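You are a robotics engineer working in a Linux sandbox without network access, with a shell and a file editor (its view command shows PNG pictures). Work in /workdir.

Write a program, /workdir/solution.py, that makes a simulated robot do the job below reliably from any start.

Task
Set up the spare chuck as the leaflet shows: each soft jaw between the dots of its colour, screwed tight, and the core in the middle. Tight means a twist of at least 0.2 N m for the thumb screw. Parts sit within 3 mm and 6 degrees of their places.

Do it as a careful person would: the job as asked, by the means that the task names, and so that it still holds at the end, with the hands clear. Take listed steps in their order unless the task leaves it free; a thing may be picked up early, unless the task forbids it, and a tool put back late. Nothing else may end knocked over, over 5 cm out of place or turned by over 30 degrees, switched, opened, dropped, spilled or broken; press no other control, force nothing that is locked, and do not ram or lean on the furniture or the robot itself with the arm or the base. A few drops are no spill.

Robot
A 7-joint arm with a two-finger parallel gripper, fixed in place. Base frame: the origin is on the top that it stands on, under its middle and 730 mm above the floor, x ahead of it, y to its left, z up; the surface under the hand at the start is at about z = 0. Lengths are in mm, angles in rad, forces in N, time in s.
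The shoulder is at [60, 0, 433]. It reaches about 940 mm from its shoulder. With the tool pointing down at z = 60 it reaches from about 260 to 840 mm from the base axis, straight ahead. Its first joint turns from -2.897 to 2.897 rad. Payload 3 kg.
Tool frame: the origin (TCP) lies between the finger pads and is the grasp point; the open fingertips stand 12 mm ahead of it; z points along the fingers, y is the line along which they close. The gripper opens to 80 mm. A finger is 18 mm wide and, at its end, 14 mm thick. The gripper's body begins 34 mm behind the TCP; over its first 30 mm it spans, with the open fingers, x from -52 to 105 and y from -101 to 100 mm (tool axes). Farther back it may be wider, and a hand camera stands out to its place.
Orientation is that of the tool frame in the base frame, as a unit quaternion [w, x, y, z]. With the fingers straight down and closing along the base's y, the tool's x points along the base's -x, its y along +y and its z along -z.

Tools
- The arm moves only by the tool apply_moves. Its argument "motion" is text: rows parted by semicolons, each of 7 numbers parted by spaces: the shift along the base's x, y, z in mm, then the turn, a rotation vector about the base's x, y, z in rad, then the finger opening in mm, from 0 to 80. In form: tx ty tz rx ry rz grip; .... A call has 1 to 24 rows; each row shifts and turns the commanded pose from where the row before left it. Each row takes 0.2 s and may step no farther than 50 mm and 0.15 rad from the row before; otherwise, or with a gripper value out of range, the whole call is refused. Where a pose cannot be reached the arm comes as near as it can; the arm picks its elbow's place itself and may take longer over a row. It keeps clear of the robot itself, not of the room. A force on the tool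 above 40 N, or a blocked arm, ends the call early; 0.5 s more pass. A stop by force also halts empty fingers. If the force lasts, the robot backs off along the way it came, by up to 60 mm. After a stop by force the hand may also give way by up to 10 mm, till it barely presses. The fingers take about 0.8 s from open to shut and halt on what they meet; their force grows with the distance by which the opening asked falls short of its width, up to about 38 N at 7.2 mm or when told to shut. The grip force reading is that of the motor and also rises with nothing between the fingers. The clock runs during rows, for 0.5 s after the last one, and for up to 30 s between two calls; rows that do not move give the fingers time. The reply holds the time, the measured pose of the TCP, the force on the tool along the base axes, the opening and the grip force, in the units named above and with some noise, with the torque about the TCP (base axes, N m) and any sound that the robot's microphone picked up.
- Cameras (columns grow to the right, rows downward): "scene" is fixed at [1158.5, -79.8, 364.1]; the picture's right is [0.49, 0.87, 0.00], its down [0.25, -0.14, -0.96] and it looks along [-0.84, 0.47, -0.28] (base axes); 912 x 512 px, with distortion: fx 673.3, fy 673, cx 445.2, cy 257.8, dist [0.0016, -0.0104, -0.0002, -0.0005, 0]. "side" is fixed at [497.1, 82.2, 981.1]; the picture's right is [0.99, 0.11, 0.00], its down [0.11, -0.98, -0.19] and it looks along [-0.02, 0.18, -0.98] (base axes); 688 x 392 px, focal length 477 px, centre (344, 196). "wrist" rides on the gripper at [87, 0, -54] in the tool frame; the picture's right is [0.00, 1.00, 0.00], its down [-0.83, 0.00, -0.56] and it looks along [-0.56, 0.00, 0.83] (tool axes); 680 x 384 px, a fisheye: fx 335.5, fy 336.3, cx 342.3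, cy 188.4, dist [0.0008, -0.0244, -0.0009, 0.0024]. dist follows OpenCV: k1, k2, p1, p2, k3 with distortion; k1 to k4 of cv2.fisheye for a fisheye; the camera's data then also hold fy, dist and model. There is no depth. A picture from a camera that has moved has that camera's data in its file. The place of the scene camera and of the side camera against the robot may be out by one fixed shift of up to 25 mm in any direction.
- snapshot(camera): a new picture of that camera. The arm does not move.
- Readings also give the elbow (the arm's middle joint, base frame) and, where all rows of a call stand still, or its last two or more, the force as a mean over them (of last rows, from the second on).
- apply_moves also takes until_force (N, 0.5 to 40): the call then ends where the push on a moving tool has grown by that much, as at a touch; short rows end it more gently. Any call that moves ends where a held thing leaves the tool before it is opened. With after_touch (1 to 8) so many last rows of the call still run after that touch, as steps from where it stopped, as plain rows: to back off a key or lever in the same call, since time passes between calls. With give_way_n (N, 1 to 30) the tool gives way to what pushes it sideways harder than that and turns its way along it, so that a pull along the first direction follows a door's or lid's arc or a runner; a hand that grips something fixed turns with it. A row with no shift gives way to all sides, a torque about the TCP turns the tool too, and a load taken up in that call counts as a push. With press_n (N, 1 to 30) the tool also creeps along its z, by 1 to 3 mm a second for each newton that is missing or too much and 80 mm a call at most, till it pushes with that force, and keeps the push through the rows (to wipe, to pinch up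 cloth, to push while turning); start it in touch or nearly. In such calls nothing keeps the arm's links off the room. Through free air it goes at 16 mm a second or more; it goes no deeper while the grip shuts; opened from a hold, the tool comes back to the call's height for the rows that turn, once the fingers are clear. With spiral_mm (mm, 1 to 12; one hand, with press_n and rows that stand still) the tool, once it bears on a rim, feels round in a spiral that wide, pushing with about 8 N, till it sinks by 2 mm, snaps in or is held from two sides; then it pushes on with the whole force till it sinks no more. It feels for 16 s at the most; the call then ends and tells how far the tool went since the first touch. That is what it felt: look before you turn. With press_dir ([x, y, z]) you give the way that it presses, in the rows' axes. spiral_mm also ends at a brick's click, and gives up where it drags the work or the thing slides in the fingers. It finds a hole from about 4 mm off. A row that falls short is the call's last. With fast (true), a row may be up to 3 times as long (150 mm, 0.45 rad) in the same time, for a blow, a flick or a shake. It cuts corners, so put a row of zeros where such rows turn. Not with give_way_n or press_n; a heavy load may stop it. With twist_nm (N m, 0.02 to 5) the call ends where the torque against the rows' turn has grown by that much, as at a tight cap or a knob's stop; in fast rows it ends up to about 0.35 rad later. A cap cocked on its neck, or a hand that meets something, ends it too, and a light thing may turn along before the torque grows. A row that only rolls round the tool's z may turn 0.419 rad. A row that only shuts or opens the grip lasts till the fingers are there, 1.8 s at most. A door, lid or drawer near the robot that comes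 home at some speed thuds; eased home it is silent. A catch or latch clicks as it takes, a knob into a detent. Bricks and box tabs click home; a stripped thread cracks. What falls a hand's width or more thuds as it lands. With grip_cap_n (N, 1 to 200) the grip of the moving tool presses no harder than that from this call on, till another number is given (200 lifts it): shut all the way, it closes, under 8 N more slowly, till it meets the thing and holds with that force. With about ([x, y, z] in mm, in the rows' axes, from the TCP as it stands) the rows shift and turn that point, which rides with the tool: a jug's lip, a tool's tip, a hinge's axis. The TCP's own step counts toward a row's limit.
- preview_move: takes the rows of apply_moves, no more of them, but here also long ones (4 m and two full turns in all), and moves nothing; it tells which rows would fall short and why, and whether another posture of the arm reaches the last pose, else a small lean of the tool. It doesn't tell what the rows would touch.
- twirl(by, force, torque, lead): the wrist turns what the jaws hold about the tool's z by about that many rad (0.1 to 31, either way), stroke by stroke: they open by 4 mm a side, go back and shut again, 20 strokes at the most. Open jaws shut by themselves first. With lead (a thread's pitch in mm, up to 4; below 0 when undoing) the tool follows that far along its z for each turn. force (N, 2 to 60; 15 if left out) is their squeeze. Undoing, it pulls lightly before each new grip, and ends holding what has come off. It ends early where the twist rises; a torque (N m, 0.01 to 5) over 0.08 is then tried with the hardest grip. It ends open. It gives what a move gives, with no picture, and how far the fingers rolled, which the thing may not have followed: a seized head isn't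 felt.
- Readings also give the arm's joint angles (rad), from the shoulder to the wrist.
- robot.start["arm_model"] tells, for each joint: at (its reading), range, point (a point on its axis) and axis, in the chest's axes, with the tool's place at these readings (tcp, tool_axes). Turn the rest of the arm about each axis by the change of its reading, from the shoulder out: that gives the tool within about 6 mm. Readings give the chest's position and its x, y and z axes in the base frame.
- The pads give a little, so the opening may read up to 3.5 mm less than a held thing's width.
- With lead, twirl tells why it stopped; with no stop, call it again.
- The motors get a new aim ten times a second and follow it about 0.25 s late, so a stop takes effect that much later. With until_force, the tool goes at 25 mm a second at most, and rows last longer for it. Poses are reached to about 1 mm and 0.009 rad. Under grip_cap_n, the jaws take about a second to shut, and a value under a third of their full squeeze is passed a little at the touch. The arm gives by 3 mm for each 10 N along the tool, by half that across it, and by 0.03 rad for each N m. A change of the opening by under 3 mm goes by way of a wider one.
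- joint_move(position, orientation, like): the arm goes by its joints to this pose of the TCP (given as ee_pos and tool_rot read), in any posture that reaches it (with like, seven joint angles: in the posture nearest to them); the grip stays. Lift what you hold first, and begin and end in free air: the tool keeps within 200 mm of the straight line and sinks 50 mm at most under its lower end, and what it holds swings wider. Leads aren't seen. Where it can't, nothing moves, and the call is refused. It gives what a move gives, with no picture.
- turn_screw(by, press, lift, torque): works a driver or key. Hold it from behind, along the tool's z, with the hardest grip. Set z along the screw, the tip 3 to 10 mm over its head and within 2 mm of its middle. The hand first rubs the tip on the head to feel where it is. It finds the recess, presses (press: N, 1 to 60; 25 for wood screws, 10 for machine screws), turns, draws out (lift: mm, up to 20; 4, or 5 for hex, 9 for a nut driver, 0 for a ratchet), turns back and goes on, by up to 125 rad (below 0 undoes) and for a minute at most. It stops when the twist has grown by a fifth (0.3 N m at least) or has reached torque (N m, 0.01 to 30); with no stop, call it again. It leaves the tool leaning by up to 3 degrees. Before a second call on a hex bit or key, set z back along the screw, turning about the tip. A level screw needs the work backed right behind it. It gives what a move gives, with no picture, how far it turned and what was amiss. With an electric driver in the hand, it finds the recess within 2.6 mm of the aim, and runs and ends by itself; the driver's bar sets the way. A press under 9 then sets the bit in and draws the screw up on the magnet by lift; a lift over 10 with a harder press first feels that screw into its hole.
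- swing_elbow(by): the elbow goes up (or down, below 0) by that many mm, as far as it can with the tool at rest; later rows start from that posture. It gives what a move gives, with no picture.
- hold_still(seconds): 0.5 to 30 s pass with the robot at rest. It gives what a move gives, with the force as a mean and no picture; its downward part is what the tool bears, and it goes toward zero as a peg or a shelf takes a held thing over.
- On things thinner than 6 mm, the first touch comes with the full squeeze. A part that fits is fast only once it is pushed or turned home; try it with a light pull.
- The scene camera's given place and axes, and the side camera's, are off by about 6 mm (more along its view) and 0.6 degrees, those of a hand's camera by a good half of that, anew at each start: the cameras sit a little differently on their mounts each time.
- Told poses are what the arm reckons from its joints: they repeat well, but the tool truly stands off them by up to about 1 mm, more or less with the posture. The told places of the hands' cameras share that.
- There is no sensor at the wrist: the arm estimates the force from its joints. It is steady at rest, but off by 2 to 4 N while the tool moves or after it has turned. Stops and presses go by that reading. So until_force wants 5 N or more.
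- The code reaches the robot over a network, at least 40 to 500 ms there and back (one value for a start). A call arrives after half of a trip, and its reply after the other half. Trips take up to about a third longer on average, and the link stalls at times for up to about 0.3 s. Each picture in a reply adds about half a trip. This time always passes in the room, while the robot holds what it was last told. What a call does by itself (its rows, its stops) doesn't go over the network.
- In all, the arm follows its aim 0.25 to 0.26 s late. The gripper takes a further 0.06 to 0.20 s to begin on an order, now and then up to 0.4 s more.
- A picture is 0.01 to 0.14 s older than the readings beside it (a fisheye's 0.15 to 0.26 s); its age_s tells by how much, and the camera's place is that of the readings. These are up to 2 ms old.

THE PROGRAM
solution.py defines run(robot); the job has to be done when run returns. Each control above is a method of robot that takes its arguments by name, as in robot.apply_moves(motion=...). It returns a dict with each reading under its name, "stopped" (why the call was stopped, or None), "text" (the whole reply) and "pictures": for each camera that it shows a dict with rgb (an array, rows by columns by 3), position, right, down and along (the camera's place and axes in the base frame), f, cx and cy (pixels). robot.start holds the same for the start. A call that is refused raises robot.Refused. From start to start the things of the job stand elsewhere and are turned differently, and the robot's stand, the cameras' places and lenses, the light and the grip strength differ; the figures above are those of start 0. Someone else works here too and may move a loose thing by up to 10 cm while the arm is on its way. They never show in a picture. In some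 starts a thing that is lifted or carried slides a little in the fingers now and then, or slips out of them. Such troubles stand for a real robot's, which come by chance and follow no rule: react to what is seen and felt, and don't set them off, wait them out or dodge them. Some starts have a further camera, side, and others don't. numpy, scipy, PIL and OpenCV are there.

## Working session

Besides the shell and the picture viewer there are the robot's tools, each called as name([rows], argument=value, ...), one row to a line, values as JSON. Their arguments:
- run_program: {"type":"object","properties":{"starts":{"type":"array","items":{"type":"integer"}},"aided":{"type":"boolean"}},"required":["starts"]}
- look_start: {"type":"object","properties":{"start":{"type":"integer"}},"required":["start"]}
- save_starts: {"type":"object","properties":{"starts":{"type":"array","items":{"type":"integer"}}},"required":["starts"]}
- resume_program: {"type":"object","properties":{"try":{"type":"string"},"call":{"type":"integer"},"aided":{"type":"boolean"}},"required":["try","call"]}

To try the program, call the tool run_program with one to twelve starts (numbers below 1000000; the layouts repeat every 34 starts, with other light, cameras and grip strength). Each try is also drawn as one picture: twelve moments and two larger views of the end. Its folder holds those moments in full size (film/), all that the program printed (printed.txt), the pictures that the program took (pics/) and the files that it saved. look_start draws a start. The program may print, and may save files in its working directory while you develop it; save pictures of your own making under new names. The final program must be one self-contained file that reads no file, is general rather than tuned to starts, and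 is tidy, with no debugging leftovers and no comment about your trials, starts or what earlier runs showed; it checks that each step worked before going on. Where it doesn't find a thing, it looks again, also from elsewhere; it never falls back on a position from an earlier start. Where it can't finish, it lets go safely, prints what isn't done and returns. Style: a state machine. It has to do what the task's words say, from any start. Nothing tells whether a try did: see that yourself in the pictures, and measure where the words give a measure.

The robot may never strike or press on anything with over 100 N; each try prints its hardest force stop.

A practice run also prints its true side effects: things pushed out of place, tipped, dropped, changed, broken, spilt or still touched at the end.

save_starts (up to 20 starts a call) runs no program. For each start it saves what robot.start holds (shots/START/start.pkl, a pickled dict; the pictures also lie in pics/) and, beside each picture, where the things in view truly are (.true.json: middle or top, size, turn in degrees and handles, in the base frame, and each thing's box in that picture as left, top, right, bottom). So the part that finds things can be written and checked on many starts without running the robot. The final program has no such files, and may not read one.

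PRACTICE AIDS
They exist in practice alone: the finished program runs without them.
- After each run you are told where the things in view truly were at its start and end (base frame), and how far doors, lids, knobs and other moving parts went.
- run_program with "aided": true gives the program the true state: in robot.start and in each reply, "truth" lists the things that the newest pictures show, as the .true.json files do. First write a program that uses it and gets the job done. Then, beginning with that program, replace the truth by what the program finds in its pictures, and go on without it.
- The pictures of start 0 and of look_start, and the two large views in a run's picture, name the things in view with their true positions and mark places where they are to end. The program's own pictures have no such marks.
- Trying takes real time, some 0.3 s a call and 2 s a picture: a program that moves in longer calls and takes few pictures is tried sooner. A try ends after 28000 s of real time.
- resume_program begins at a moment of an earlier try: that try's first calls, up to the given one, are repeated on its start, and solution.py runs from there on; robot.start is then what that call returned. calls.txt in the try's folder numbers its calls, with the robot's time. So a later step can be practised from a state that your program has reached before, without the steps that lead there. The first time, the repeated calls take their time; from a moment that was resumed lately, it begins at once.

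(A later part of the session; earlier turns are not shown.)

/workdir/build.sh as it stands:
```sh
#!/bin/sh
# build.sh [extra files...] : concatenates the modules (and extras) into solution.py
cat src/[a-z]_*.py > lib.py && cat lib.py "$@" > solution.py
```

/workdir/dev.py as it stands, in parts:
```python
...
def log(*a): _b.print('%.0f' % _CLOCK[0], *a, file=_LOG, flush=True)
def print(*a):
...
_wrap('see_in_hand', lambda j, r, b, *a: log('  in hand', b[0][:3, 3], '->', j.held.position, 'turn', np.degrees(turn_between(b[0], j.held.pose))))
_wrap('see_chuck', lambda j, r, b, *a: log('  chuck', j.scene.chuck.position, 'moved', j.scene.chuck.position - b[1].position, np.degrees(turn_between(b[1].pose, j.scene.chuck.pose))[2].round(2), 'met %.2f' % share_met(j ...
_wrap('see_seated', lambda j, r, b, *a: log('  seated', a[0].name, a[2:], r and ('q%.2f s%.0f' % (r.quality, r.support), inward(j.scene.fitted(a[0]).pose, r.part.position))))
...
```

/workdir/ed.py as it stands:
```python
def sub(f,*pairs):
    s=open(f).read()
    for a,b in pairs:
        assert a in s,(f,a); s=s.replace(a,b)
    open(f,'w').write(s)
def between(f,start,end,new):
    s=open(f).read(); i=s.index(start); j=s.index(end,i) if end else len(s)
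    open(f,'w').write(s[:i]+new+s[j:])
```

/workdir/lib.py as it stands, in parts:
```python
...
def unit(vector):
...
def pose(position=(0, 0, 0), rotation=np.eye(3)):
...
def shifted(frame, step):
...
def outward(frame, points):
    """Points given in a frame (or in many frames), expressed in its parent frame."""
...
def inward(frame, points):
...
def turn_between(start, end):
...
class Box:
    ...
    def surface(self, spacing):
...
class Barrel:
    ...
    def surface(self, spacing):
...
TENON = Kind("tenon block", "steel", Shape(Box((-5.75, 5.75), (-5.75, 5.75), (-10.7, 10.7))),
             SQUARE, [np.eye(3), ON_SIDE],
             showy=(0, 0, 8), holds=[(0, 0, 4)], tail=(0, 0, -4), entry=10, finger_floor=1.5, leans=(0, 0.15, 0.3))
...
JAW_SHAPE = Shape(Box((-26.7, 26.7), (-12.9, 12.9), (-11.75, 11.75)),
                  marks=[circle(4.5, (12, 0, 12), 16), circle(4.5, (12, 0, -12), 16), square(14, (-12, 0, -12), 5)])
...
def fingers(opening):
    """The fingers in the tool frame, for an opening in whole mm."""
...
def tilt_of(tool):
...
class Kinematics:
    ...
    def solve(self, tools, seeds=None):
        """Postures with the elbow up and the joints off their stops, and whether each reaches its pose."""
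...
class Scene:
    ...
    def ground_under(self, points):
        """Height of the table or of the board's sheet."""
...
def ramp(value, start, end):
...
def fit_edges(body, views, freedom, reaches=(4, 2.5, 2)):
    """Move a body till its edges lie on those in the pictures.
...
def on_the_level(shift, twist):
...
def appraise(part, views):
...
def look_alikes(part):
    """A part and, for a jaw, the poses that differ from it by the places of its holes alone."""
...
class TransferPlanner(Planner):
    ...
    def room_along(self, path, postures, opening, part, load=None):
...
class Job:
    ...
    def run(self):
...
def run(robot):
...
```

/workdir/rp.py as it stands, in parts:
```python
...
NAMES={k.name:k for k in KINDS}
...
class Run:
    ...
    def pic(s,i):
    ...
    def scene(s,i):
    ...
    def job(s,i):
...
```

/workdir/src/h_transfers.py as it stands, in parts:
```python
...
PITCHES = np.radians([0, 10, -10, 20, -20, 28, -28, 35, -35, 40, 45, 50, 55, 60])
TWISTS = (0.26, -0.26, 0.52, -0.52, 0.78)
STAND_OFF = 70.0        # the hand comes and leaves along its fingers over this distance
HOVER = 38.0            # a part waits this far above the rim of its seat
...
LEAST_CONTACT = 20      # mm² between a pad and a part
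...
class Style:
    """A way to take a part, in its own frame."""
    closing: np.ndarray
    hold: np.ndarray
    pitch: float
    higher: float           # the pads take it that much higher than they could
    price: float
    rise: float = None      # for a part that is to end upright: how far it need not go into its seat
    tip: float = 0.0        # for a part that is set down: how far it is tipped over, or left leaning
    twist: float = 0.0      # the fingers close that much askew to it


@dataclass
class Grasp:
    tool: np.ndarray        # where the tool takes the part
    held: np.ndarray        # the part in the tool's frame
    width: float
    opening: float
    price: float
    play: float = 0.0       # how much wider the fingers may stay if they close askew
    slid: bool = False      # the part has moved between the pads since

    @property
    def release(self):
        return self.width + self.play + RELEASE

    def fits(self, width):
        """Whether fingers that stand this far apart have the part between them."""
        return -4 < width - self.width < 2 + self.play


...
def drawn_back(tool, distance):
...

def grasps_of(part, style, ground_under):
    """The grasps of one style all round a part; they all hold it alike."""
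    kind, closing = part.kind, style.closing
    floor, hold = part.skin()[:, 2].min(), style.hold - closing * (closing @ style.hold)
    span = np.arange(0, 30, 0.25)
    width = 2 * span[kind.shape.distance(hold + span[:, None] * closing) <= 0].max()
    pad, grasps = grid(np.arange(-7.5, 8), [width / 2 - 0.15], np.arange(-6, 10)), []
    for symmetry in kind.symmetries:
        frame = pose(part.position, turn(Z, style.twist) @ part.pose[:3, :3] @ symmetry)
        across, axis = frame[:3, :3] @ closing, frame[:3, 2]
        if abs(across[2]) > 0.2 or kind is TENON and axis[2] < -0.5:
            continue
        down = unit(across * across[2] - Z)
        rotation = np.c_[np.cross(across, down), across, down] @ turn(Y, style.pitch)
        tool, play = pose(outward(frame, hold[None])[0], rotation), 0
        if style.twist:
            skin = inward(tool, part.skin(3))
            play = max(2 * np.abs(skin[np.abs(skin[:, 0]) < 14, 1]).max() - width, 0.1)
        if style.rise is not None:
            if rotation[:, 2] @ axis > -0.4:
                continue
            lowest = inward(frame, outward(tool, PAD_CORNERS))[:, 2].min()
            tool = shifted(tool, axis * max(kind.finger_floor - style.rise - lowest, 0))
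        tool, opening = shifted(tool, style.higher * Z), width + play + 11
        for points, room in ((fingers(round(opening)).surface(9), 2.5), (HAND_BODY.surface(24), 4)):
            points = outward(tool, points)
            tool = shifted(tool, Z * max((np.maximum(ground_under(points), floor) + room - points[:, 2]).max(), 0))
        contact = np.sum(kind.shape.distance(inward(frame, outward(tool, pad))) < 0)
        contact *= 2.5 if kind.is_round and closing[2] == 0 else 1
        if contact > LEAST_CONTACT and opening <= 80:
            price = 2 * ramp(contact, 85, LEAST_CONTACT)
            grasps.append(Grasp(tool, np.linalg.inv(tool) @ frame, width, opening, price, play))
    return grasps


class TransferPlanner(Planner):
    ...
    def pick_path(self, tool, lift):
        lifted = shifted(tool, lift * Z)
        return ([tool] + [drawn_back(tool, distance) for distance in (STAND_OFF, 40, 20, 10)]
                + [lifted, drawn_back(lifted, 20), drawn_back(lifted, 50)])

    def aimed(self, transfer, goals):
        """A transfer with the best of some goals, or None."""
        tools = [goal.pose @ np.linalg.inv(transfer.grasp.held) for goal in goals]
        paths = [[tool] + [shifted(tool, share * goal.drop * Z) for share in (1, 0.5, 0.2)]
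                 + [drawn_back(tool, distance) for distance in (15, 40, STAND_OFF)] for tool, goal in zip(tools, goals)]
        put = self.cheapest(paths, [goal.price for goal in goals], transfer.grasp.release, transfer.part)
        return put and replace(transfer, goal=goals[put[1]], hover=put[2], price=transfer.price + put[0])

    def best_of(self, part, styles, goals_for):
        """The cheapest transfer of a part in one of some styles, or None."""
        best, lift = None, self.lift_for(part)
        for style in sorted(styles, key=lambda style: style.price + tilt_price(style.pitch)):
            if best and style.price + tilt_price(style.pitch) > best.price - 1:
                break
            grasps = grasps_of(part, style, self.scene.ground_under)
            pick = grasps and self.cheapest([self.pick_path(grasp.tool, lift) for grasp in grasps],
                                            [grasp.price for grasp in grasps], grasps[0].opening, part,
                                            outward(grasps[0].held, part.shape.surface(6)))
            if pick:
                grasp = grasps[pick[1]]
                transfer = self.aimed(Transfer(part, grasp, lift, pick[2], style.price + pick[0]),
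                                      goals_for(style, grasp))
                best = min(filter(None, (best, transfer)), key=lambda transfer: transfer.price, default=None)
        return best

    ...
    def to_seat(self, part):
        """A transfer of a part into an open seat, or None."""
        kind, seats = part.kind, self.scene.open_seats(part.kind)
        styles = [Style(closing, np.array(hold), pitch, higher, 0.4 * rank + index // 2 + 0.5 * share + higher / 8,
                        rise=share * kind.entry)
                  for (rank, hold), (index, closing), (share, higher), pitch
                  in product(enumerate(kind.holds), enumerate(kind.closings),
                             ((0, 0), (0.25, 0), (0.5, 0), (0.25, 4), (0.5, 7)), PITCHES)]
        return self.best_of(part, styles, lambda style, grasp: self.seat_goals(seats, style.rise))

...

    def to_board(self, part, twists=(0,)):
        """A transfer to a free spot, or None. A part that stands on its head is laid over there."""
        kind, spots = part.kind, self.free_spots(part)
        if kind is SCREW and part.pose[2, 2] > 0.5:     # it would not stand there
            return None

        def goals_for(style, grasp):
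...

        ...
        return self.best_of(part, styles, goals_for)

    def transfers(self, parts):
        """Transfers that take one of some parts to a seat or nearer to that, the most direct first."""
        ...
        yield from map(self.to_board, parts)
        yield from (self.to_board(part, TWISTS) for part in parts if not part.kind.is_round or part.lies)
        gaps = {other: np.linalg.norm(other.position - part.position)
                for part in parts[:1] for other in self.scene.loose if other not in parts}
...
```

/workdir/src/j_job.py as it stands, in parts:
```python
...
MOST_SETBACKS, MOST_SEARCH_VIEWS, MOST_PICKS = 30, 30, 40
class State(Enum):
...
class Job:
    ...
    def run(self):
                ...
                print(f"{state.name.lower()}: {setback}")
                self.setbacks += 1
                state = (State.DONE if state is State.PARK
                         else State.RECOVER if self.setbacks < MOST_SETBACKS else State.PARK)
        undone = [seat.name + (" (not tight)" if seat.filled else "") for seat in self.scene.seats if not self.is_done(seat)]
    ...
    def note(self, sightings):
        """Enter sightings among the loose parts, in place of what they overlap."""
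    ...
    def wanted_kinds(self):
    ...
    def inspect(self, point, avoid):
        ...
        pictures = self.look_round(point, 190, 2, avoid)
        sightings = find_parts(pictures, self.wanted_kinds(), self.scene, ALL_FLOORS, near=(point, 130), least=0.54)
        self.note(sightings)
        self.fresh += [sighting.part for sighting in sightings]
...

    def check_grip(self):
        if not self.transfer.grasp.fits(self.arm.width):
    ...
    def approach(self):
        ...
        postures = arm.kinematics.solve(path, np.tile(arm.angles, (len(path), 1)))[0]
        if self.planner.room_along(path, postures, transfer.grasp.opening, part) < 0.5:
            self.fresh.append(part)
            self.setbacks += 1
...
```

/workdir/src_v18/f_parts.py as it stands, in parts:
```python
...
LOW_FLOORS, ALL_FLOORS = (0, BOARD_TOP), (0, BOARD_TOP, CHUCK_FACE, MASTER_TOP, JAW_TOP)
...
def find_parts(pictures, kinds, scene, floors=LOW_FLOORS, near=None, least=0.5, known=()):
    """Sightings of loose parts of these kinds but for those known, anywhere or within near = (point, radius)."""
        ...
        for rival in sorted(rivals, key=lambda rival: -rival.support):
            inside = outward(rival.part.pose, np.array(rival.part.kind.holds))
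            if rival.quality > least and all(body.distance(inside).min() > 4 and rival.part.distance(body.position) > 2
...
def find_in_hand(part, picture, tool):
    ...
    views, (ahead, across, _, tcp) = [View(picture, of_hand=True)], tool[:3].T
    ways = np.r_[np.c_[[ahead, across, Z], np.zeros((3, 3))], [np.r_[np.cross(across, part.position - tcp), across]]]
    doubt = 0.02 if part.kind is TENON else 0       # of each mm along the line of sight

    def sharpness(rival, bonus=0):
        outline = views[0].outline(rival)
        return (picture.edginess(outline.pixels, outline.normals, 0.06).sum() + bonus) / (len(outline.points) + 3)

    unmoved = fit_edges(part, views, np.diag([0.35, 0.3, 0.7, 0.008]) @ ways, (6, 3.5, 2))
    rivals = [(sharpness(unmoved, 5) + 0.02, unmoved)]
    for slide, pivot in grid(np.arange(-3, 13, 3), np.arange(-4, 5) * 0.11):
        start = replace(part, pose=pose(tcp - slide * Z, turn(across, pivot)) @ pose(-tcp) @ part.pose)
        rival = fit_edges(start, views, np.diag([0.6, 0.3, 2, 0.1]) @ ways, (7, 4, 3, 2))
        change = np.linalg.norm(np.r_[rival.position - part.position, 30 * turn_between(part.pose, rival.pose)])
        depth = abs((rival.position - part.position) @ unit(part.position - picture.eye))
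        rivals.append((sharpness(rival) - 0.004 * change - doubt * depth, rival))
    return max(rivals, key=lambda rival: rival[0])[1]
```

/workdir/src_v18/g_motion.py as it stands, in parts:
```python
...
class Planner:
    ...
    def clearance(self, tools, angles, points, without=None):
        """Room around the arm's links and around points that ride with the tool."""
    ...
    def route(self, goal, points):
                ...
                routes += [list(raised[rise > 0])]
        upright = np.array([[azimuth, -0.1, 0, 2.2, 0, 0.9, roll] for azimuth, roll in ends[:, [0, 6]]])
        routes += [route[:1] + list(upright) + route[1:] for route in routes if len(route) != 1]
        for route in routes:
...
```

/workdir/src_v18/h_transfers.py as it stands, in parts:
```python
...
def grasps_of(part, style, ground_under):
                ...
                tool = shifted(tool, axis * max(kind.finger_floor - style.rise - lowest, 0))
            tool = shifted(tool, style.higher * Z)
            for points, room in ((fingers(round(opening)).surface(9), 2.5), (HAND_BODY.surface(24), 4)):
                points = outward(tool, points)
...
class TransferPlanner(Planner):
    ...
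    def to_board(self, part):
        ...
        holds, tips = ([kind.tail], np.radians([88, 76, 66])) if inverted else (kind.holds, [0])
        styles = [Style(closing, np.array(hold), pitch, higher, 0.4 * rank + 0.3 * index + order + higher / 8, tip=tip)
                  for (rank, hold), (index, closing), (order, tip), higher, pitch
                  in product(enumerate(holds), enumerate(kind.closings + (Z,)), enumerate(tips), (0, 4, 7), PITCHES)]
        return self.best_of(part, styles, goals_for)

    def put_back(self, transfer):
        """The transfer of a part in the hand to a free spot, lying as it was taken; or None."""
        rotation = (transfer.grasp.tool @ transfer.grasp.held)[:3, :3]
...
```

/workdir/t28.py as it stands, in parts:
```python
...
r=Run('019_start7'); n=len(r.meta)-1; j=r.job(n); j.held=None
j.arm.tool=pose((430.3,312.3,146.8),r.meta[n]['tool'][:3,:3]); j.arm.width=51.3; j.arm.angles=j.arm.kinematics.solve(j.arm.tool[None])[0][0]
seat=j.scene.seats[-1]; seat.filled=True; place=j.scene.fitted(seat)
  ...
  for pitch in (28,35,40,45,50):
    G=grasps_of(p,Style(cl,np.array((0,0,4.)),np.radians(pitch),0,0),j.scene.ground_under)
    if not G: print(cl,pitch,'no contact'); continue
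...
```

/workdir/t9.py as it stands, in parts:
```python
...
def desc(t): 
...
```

```bash
cd /workdir; cat > e1.py <<'E'
from ed import *
f='src/h_transfers.py'
sub(f,('''TWISTS = (0.26, -0.26, 0.52, -0.52, 0.78)
''','''# Twists and offsets from which closing fingers sweep a part to where they can hold it.
SWEEPS = [*product((0.26, -0.26, 0.52, -0.52, 0.78), [0]), *product([0], (14, -14, 26, -26)),
          *product((0.4, -0.4), (22, -22))]
'''),
('''    twist: float = 0.0      # the fingers close that much askew to it
''','''    twist: float = 0.0      # the fingers close that much askew to it
    aside: float = 0.0      # and that far beside it
'''),
('''# how much wider the fingers may stay if they close askew''','''# how much wider the fingers may stay if they sweep it up'''),
('def grasps_of(part, style, ground_under):','def grasps_of(part, style, scene):'),
('''        tool, play = pose(outward(frame, hold[None])[0], rotation), 0
        if style.twist:
            skin = inward(tool, part.skin(3))
            play = max(2 * np.abs(skin[np.abs(skin[:, 0]) < 14, 1]).max() - width, 0.1)
''','''        frame = shifted(frame, style.aside * across)
        tool, play, opening = pose(outward(frame, hold[None])[0], rotation), 0, width + 11
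        if style.twist or style.aside:
            skin = inward(tool, part.skin(3))
            extent = skin[np.abs(skin[:, 0]) < 14, 1]
            play, opening = max(np.ptp(extent) - width, 0.1), 2 * np.abs(extent).max() + 11
'''),
('''        tool, opening = shifted(tool, style.higher * Z), width + play + 11
''','''        tool = shifted(tool, style.higher * Z)
'''),
('np.maximum(ground_under(points), floor)','np.maximum(scene.ground_under(points), floor)'),
('''        if contact > LEAST_CONTACT and opening <= 80:
            price = 2 * ramp(contact, 85, LEAST_CONTACT)
            grasps.append(Grasp(tool, np.linalg.inv(tool) @ frame, width, opening, price, play))
    return grasps
''','''        grasp = Grasp(tool, np.linalg.inv(tool) @ frame, width, opening, 2 * ramp(contact, 85, LEAST_CONTACT), play)
        if contact > LEAST_CONTACT and opening <= 80 and not (play and sweeps_more(grasp, part, scene)):
            grasps.append(grasp)
    return grasps


def sweeps_more(grasp, part, scene):
    """Whether the closing fingers, or the part that they push, meet anything else."""
    swept = [outward(grasp.tool, fingers(opening).surface(9)) for opening in range(int(grasp.width), int(grasp.opening), 14)]
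    return scene.clearance(np.concatenate([*swept, outward(grasp.tool @ grasp.held, part.shape.surface(6)) + 2 * Z]), part) < 1
'''),
('grasps_of(part, style, self.scene.ground_under)','grasps_of(part, style, self.scene)'),
('''    def to_board(self, part, twists=(0,)):''','''    def to_board(self, part, sweeping=False):'''),
('''        styles = [Style(closing, np.array(hold), pitch, higher,
                        0.4 * rank + 0.3 * index + order + higher / 8 + 3 * abs(twist), tip=tip, twist=twist)
                  for (rank, hold), (index, closing), (order, tip), higher, twist, pitch in product(
                      enumerate(holds), enumerate(kind.closings + (Z,)), enumerate(tips), (0, 4, 7), twists, PITCHES)]
''','''        styles = [Style(closing, np.array(hold), pitch, higher, 0.4 * rank + 0.3 * index + order + higher / 8, tip=tip)
                  for (rank, hold), (index, closing), (order, tip), higher, pitch
                  in product(enumerate(holds), enumerate(kind.closings + (Z,)), enumerate(tips), (0, 4, 7), PITCHES)]
        if sweeping:
            styles = [replace(style, twist=twist, aside=aside, price=style.price + 3 * abs(twist) + abs(aside) / 12)
                      for style in styles if style.higher != 4 and tuple(style.hold) == holds[0] for twist, aside in SWEEPS]
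'''),
('''        yield from (self.to_board(part, TWISTS) for part in parts if not part.kind.is_round or part.lies)
''','''        yield from (self.to_board(part, sweeping=True) for part in parts)
'''),
('''for distance in (STAND_OFF, 40, 20, 10)]''','''for distance in (STAND_OFF, 56, 44, 35, 27, 20, 13, 7)]'''),
('''[shifted(tool, share * goal.drop * Z) for share in (1, 0.5, 0.2)]
                 + [drawn_back(tool, distance) for distance in (15, 40, STAND_OFF)]''','''[shifted(tool, share * goal.drop * Z) for share in (1, 0.6, 0.35, 0.15)]
                 + [drawn_back(tool, distance) for distance in (10, 20, 32, 48, STAND_OFF)]'''))
between('src/f_parts.py','    ways = np.r_[np.c_[[ahead','    def sharpness','''    ways = np.r_[np.c_[[ahead, across, Z], np.zeros((3, 3))],
                 [np.r_[np.cross(axis, part.position - tcp), axis] for axis in (across, np.cross(across, Z))]]
    sight, foot = unit(part.position - picture.eye), np.array([[0, 0, part.shape.surface(6)[:, 2].min()]])

    def doubt(rival):
        """Of a move that the picture shows badly, as it runs along the line of sight."""
        if part.kind is TENON:
            return 0.02 * abs((rival.position - part.position) @ sight)
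        move = (outward(rival.pose, foot) - outward(part.pose, foot))[0]
        return 0.02 * max(abs(move @ sight) - 1.5 * np.linalg.norm(np.cross(move, sight)), 0)

''')
sub('src/f_parts.py',('[0.35, 0.3, 0.7, 0.008]','[0.35, 0.3, 0.7, 0.008, 0.002]'),('[0.6, 0.3, 2, 0.1]','[0.6, 0.3, 2, 0.1, 0.02 * part.kind.is_round]'),
('''        depth = abs((rival.position - part.position) @ unit(part.position - picture.eye))
''',''),('- doubt * depth, rival','- doubt(rival), rival'))
sub('src/g_motion.py',('''        upright = np.array([[azimuth, -0.1, 0, 2.2, 0, 0.9, roll] for azimuth, roll in ends[:, [0, 6]]])
''','''        upright = np.array([[np.arctan2(y, x), -0.1, 0, 2.2, 0, 0.9, roll]
                            for (x, y, _), roll in zip(tools[:, :3, 3] - self.kinematics.shoulder, ends[:, 6])])
'''))
sub('src/j_job.py',('''        sightings = find_parts(pictures, self.wanted_kinds(), self.scene, ALL_FLOORS, near=(point, 130), least=0.54)
''','''        known = [part for part in self.scene.loose if np.linalg.norm(part.position - point) > 40]
        sightings = find_parts(pictures, self.wanted_kinds(), self.scene, ALL_FLOORS, (point, 130), 0.54, known)
'''))
sub('src/f_parts.py',('''            inside = outward(rival.part.pose''','''            if near and np.linalg.norm(rival.part.position - near[0]) > near[1] + 20:
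                continue
            inside = outward(rival.part.pose'''))
sub('dev.py',("lambda j, r, b, *a: log('  chuck'","lambda j, r, b, *a: a[0] and log('  chuck'"))
sub('t28.py',('j.scene.ground_under','j.scene'),('j.arm.angles=j.arm.kinematics.solve(j.arm.tool[None])[0][0]','j.arm.angles=j.arm.kinematics.solve(j.arm.tool[None],np.array([[1.99,1.02,-1.02,2.46,.28,.15,1.46]]))[0][0]'))
E
python3 e1.py; ./build.sh; cat >> t28.py <<'E'
lib.LEAST_CONTACT=20
import time; from t9 import desc
t0=time.time()
for t in j.planner.transfers([p]):
    print(t and (desc(t),t.grasp.opening,t.grasp.play,t.grasp.tool[:3,3]),time.time()-t0)
E
export OMP_NUM_THREADS=1 OPENBLAS_NUM_THREADS=1; timeout 200 python3 t28.py | grep -v "contact\|^\[0\. \|^ \[\|^\[\[" | cut -c1-200
```

```text
[470.06 288.93 133.  ] [ 2.1   1.02 -1.01  2.46  0.25  0.22  1.57]
4 [True, True, True, True] [array([468., 290., 204.]), array([468., 290., 204.]), array([468., 289., 204.]), array([468., 291., 204.])]
4 [True, True, True, True] [array([471., 286., 204.]), array([471., 287., 204.]), array([472., 287., 204.]), array([470., 273., 202.])]
[31.6]
[('yellow soft jaw', array([ 77., 361.,  20.])), ('thumb screw', array([771., 251.,  33.])), ('thumb screw', array([706., 250.,  33.])), ('thumb screw', array([641., 251.,  33.])), ('core', array([741
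--
None 0.12778115272521973
None 0.3040163516998291
None 0.72200608253479
('ten p28>28 r0 $6.3', np.float64(74.5), 0.1, array([256.61, 137.49,  17.32])) 10.741475582122803
```

```bash
cd /workdir; cat > t29.py <<'E'
from rp import *
from multiprocessing import Pool
def one(run):
    r=Run(run); out=[]
    for i,m in enumerate(r.meta):
        if m['tag']=='approach' and 'jaw' in m['part'][0]:
            j=r.job(i); k=NAMES[m['part'][0]]; pic=r.pic(i)
            part=min(j.scene.loose,key=lambda p:np.linalg.norm(p.position-m['part'][1][:3,3]))
            views=j.views([pic],part); seen=fit_edges(part,views,on_the_level(3,.1),(8,4,2.5,2)); own=appraise(seen,views)
            if own.quality<.55: continue
            others=[o for o in j.scene.loose if o is not part]
            S=find_parts([pic],[k],j.scene,ALL_FLOORS,(seen.position,15),0.6,others)
            tw=[appraise(t,views).support-own.support for t in look_alikes(seen)[1:]]
            out.append((run[5:],i,round(np.degrees(tilt_of(m['tool']))),round(own.quality,2),[(round(s.support-own.support),round(np.linalg.norm(turn_between(s.part.pose,seen.pose)),1)) for s in S],np.round(tw)))
    return out
if __name__=='__main__':
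    R=sum(Pool(2).map(one,sorted(glob.glob('runs/01[89]_start*')),1),[]); print(len(R))
    print('twin margins',np.percentile([max(x[5]) for x in R],[0,10,50,90,100]))
    for x in R:
        if not x[4] or x[4][0][1]>.3 or max(x[5])>-4: print(*x)
E
export OMP_NUM_THREADS=1 OPENBLAS_NUM_THREADS=1; timeout 400 python3 t29.py
```

```text
59
twin margins [-5. -5. -3. -2.  0.]
018_start1 34 10 0.98 [(0, np.float64(0.0))] [ -3. -22. -22.]
018_start1 37 0 0.96 [(0, np.float64(0.0))] [ -3. -24. -21.]
018_start19 40 0 0.98 [(0, np.float64(0.0))] [ -3. -23. -21.]
018_start22 33 0 0.98 [(0, np.float64(0.0))] [ -3. -20. -19.]
018_start22 36 10 0.97 [(0, np.float64(0.0))] [ -3. -21. -19.]
018_start22 39 0 0.97 [(0, np.float64(0.0))] [ -2. -22. -19.]
018_start23 26 0 0.98 [(0, np.float64(0.0))] [ -3. -23. -21.]
018_start23 32 0 0.97 [(0, np.float64(0.0))] [ -3. -24. -20.]
018_start24 29 0 0.98 [(0, np.float64(0.0))] [ -3. -23. -22.]
018_start25 33 0 0.98 [(0, np.float64(0.0))] [ -2. -23. -21.]
018_start25 36 0 0.97 [(0, np.float64(0.0))] [ -1. -22. -20.]
018_start25 39 0 0.97 [(0, np.float64(0.0))] [ -2. -19. -20.]
018_start4 44 0 0.97 [(0, np.float64(0.0))] [ -3. -24. -20.]
019_start0 26 20 0.96 [(0, np.float64(0.0))] [ -3. -20. -19.]
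019_start0 29 0 0.98 [(0, np.float64(0.0))] [ -2. -21. -19.]
019_start0 32 0 0.96 [(0, np.float64(0.0))] [ -3. -23. -20.]
019_start19 26 0 0.98 [(0, np.float64(0.0))] [ -2. -22. -20.]
019_start19 33 0 0.98 [(0, np.float64(0.0))] [ -3. -23. -20.]
019_start19 39 0 0.98 [(0, np.float64(0.0))] [ -1. -21. -21.]
019_start2 26 0 0.98 [(0, np.float64(0.0))] [ -3. -20. -19.]
019_start2 29 0 0.98 [(0, np.float64(0.0))] [ -3. -21. -21.]
019_start2 32 0 0.96 [(0, np.float64(0.0))] [ -2. -22. -20.]
019_start2 46 10 0.96 [(0, np.float64(0.0))] [ -3. -19. -19.]
019_start20 26 0 0.98 [(0, np.float64(0.0))] [ -2. -23. -19.]
019_start20 32 0 0.96 [(0, np.float64(0.0))] [ -2. -20. -19.]
019_start26 36 0 0.98 [(0, np.float64(0.0))] [ -3. -23. -22.]
019_start26 39 0 0.97 [(0, np.float64(0.0))] [ -2. -25. -22.]
019_start3 34 10 0.97 [(0, np.float64(0.0))] [ -3. -27. -22.]
019_start7 36 0 0.98 [(0, np.float64(0.0))] [ -3. -23. -20.]
019_start7 42 0 0.8 [(53, np.float64(1.6))] [-2. -0. -0.]
019_start7 46 0 0.97 [(0, np.float64(0.0))] [ -3. -24. -20.]
```

```bash
cd /workdir; cat > e1.py <<'E'
from ed import *
f='src/j_job.py'
sub(f,('''    def check_grip(self):''','''    def lies_otherwise(self, jaw, picture):
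        """Whether a close picture shows a jaw another way round or up than was thought; it is then entered anew."""
        others = [other for other in self.scene.loose if other is not jaw]
        support = appraise(jaw, self.views([picture], jaw)).support
        better = [sighting for sighting in find_parts([picture], [jaw.kind], self.scene, ALL_FLOORS, (jaw.position, 15), 0.7, others)
                  if sighting.support > support + 0.5 and np.linalg.norm(turn_between(sighting.part.pose, jaw.pose)) > 0.5]
        self.note(better)
        return bool(better)

    def check_grip(self):'''),
('''        if self.planner.room_along(path, postures, transfer.grasp.opening, part) < 0.5:
''','''        if (self.planner.room_along(path, postures, transfer.grasp.opening, part) < 0.5
                or part.shape is JAW_SHAPE and self.lies_otherwise(part, picture)):
'''),
('''            self.setbacks += 1
            return State.CHOOSE
''','''            self.setbacks += 1
            return State.CHOOSE if self.setbacks < MOST_SETBACKS else State.PARK
'''))
E
python3 e1.py; ./build.sh dev.py; python3 -c "import solution"; export OMP_NUM_THREADS=1 OPENBLAS_NUM_THREADS=1; timeout 500 python3 t9.py 1 4 8 9 13 15 16 21 26 29 33
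```

```text
multiprocessing.pool.RemoteTraceback: 
"""
Traceback (most recent call last):
  File "/workdir/t9.py", line 42, in one
    t,o=chain(pl,p,seats); out+=o; pl.mishaps=[]
        ~~~~~^^^^^^^^^^^^
  File "/workdir/t9.py", line 30, in chain
    i,t=next(((i,t) for i,t in enumerate(pl.transfers(p,seats)) if t),(None,None))
                                         ~~~~~~~~~~~~^^^^^^^^^
TypeError: TransferPlanner.transfers() takes 2 positional arguments but 3 were given
"""

The above exception was the direct cause of the following exception:

Traceback (most recent call last):
  File "/workdir/t9.py", line 50, in <module>
    for l in Pool(2).map(one,[int(a) for a in sys.argv[1:]] or range(34),1): print(l)
             ~~~~~~~~~~~^^^^^^^^^^^^^^^^^^^^^^^^^^^^^^^^^^^^^^^^^^^^^^^^^^^
TypeError: TransferPlanner.transfers() takes 2 positional arguments but 3 were given
```

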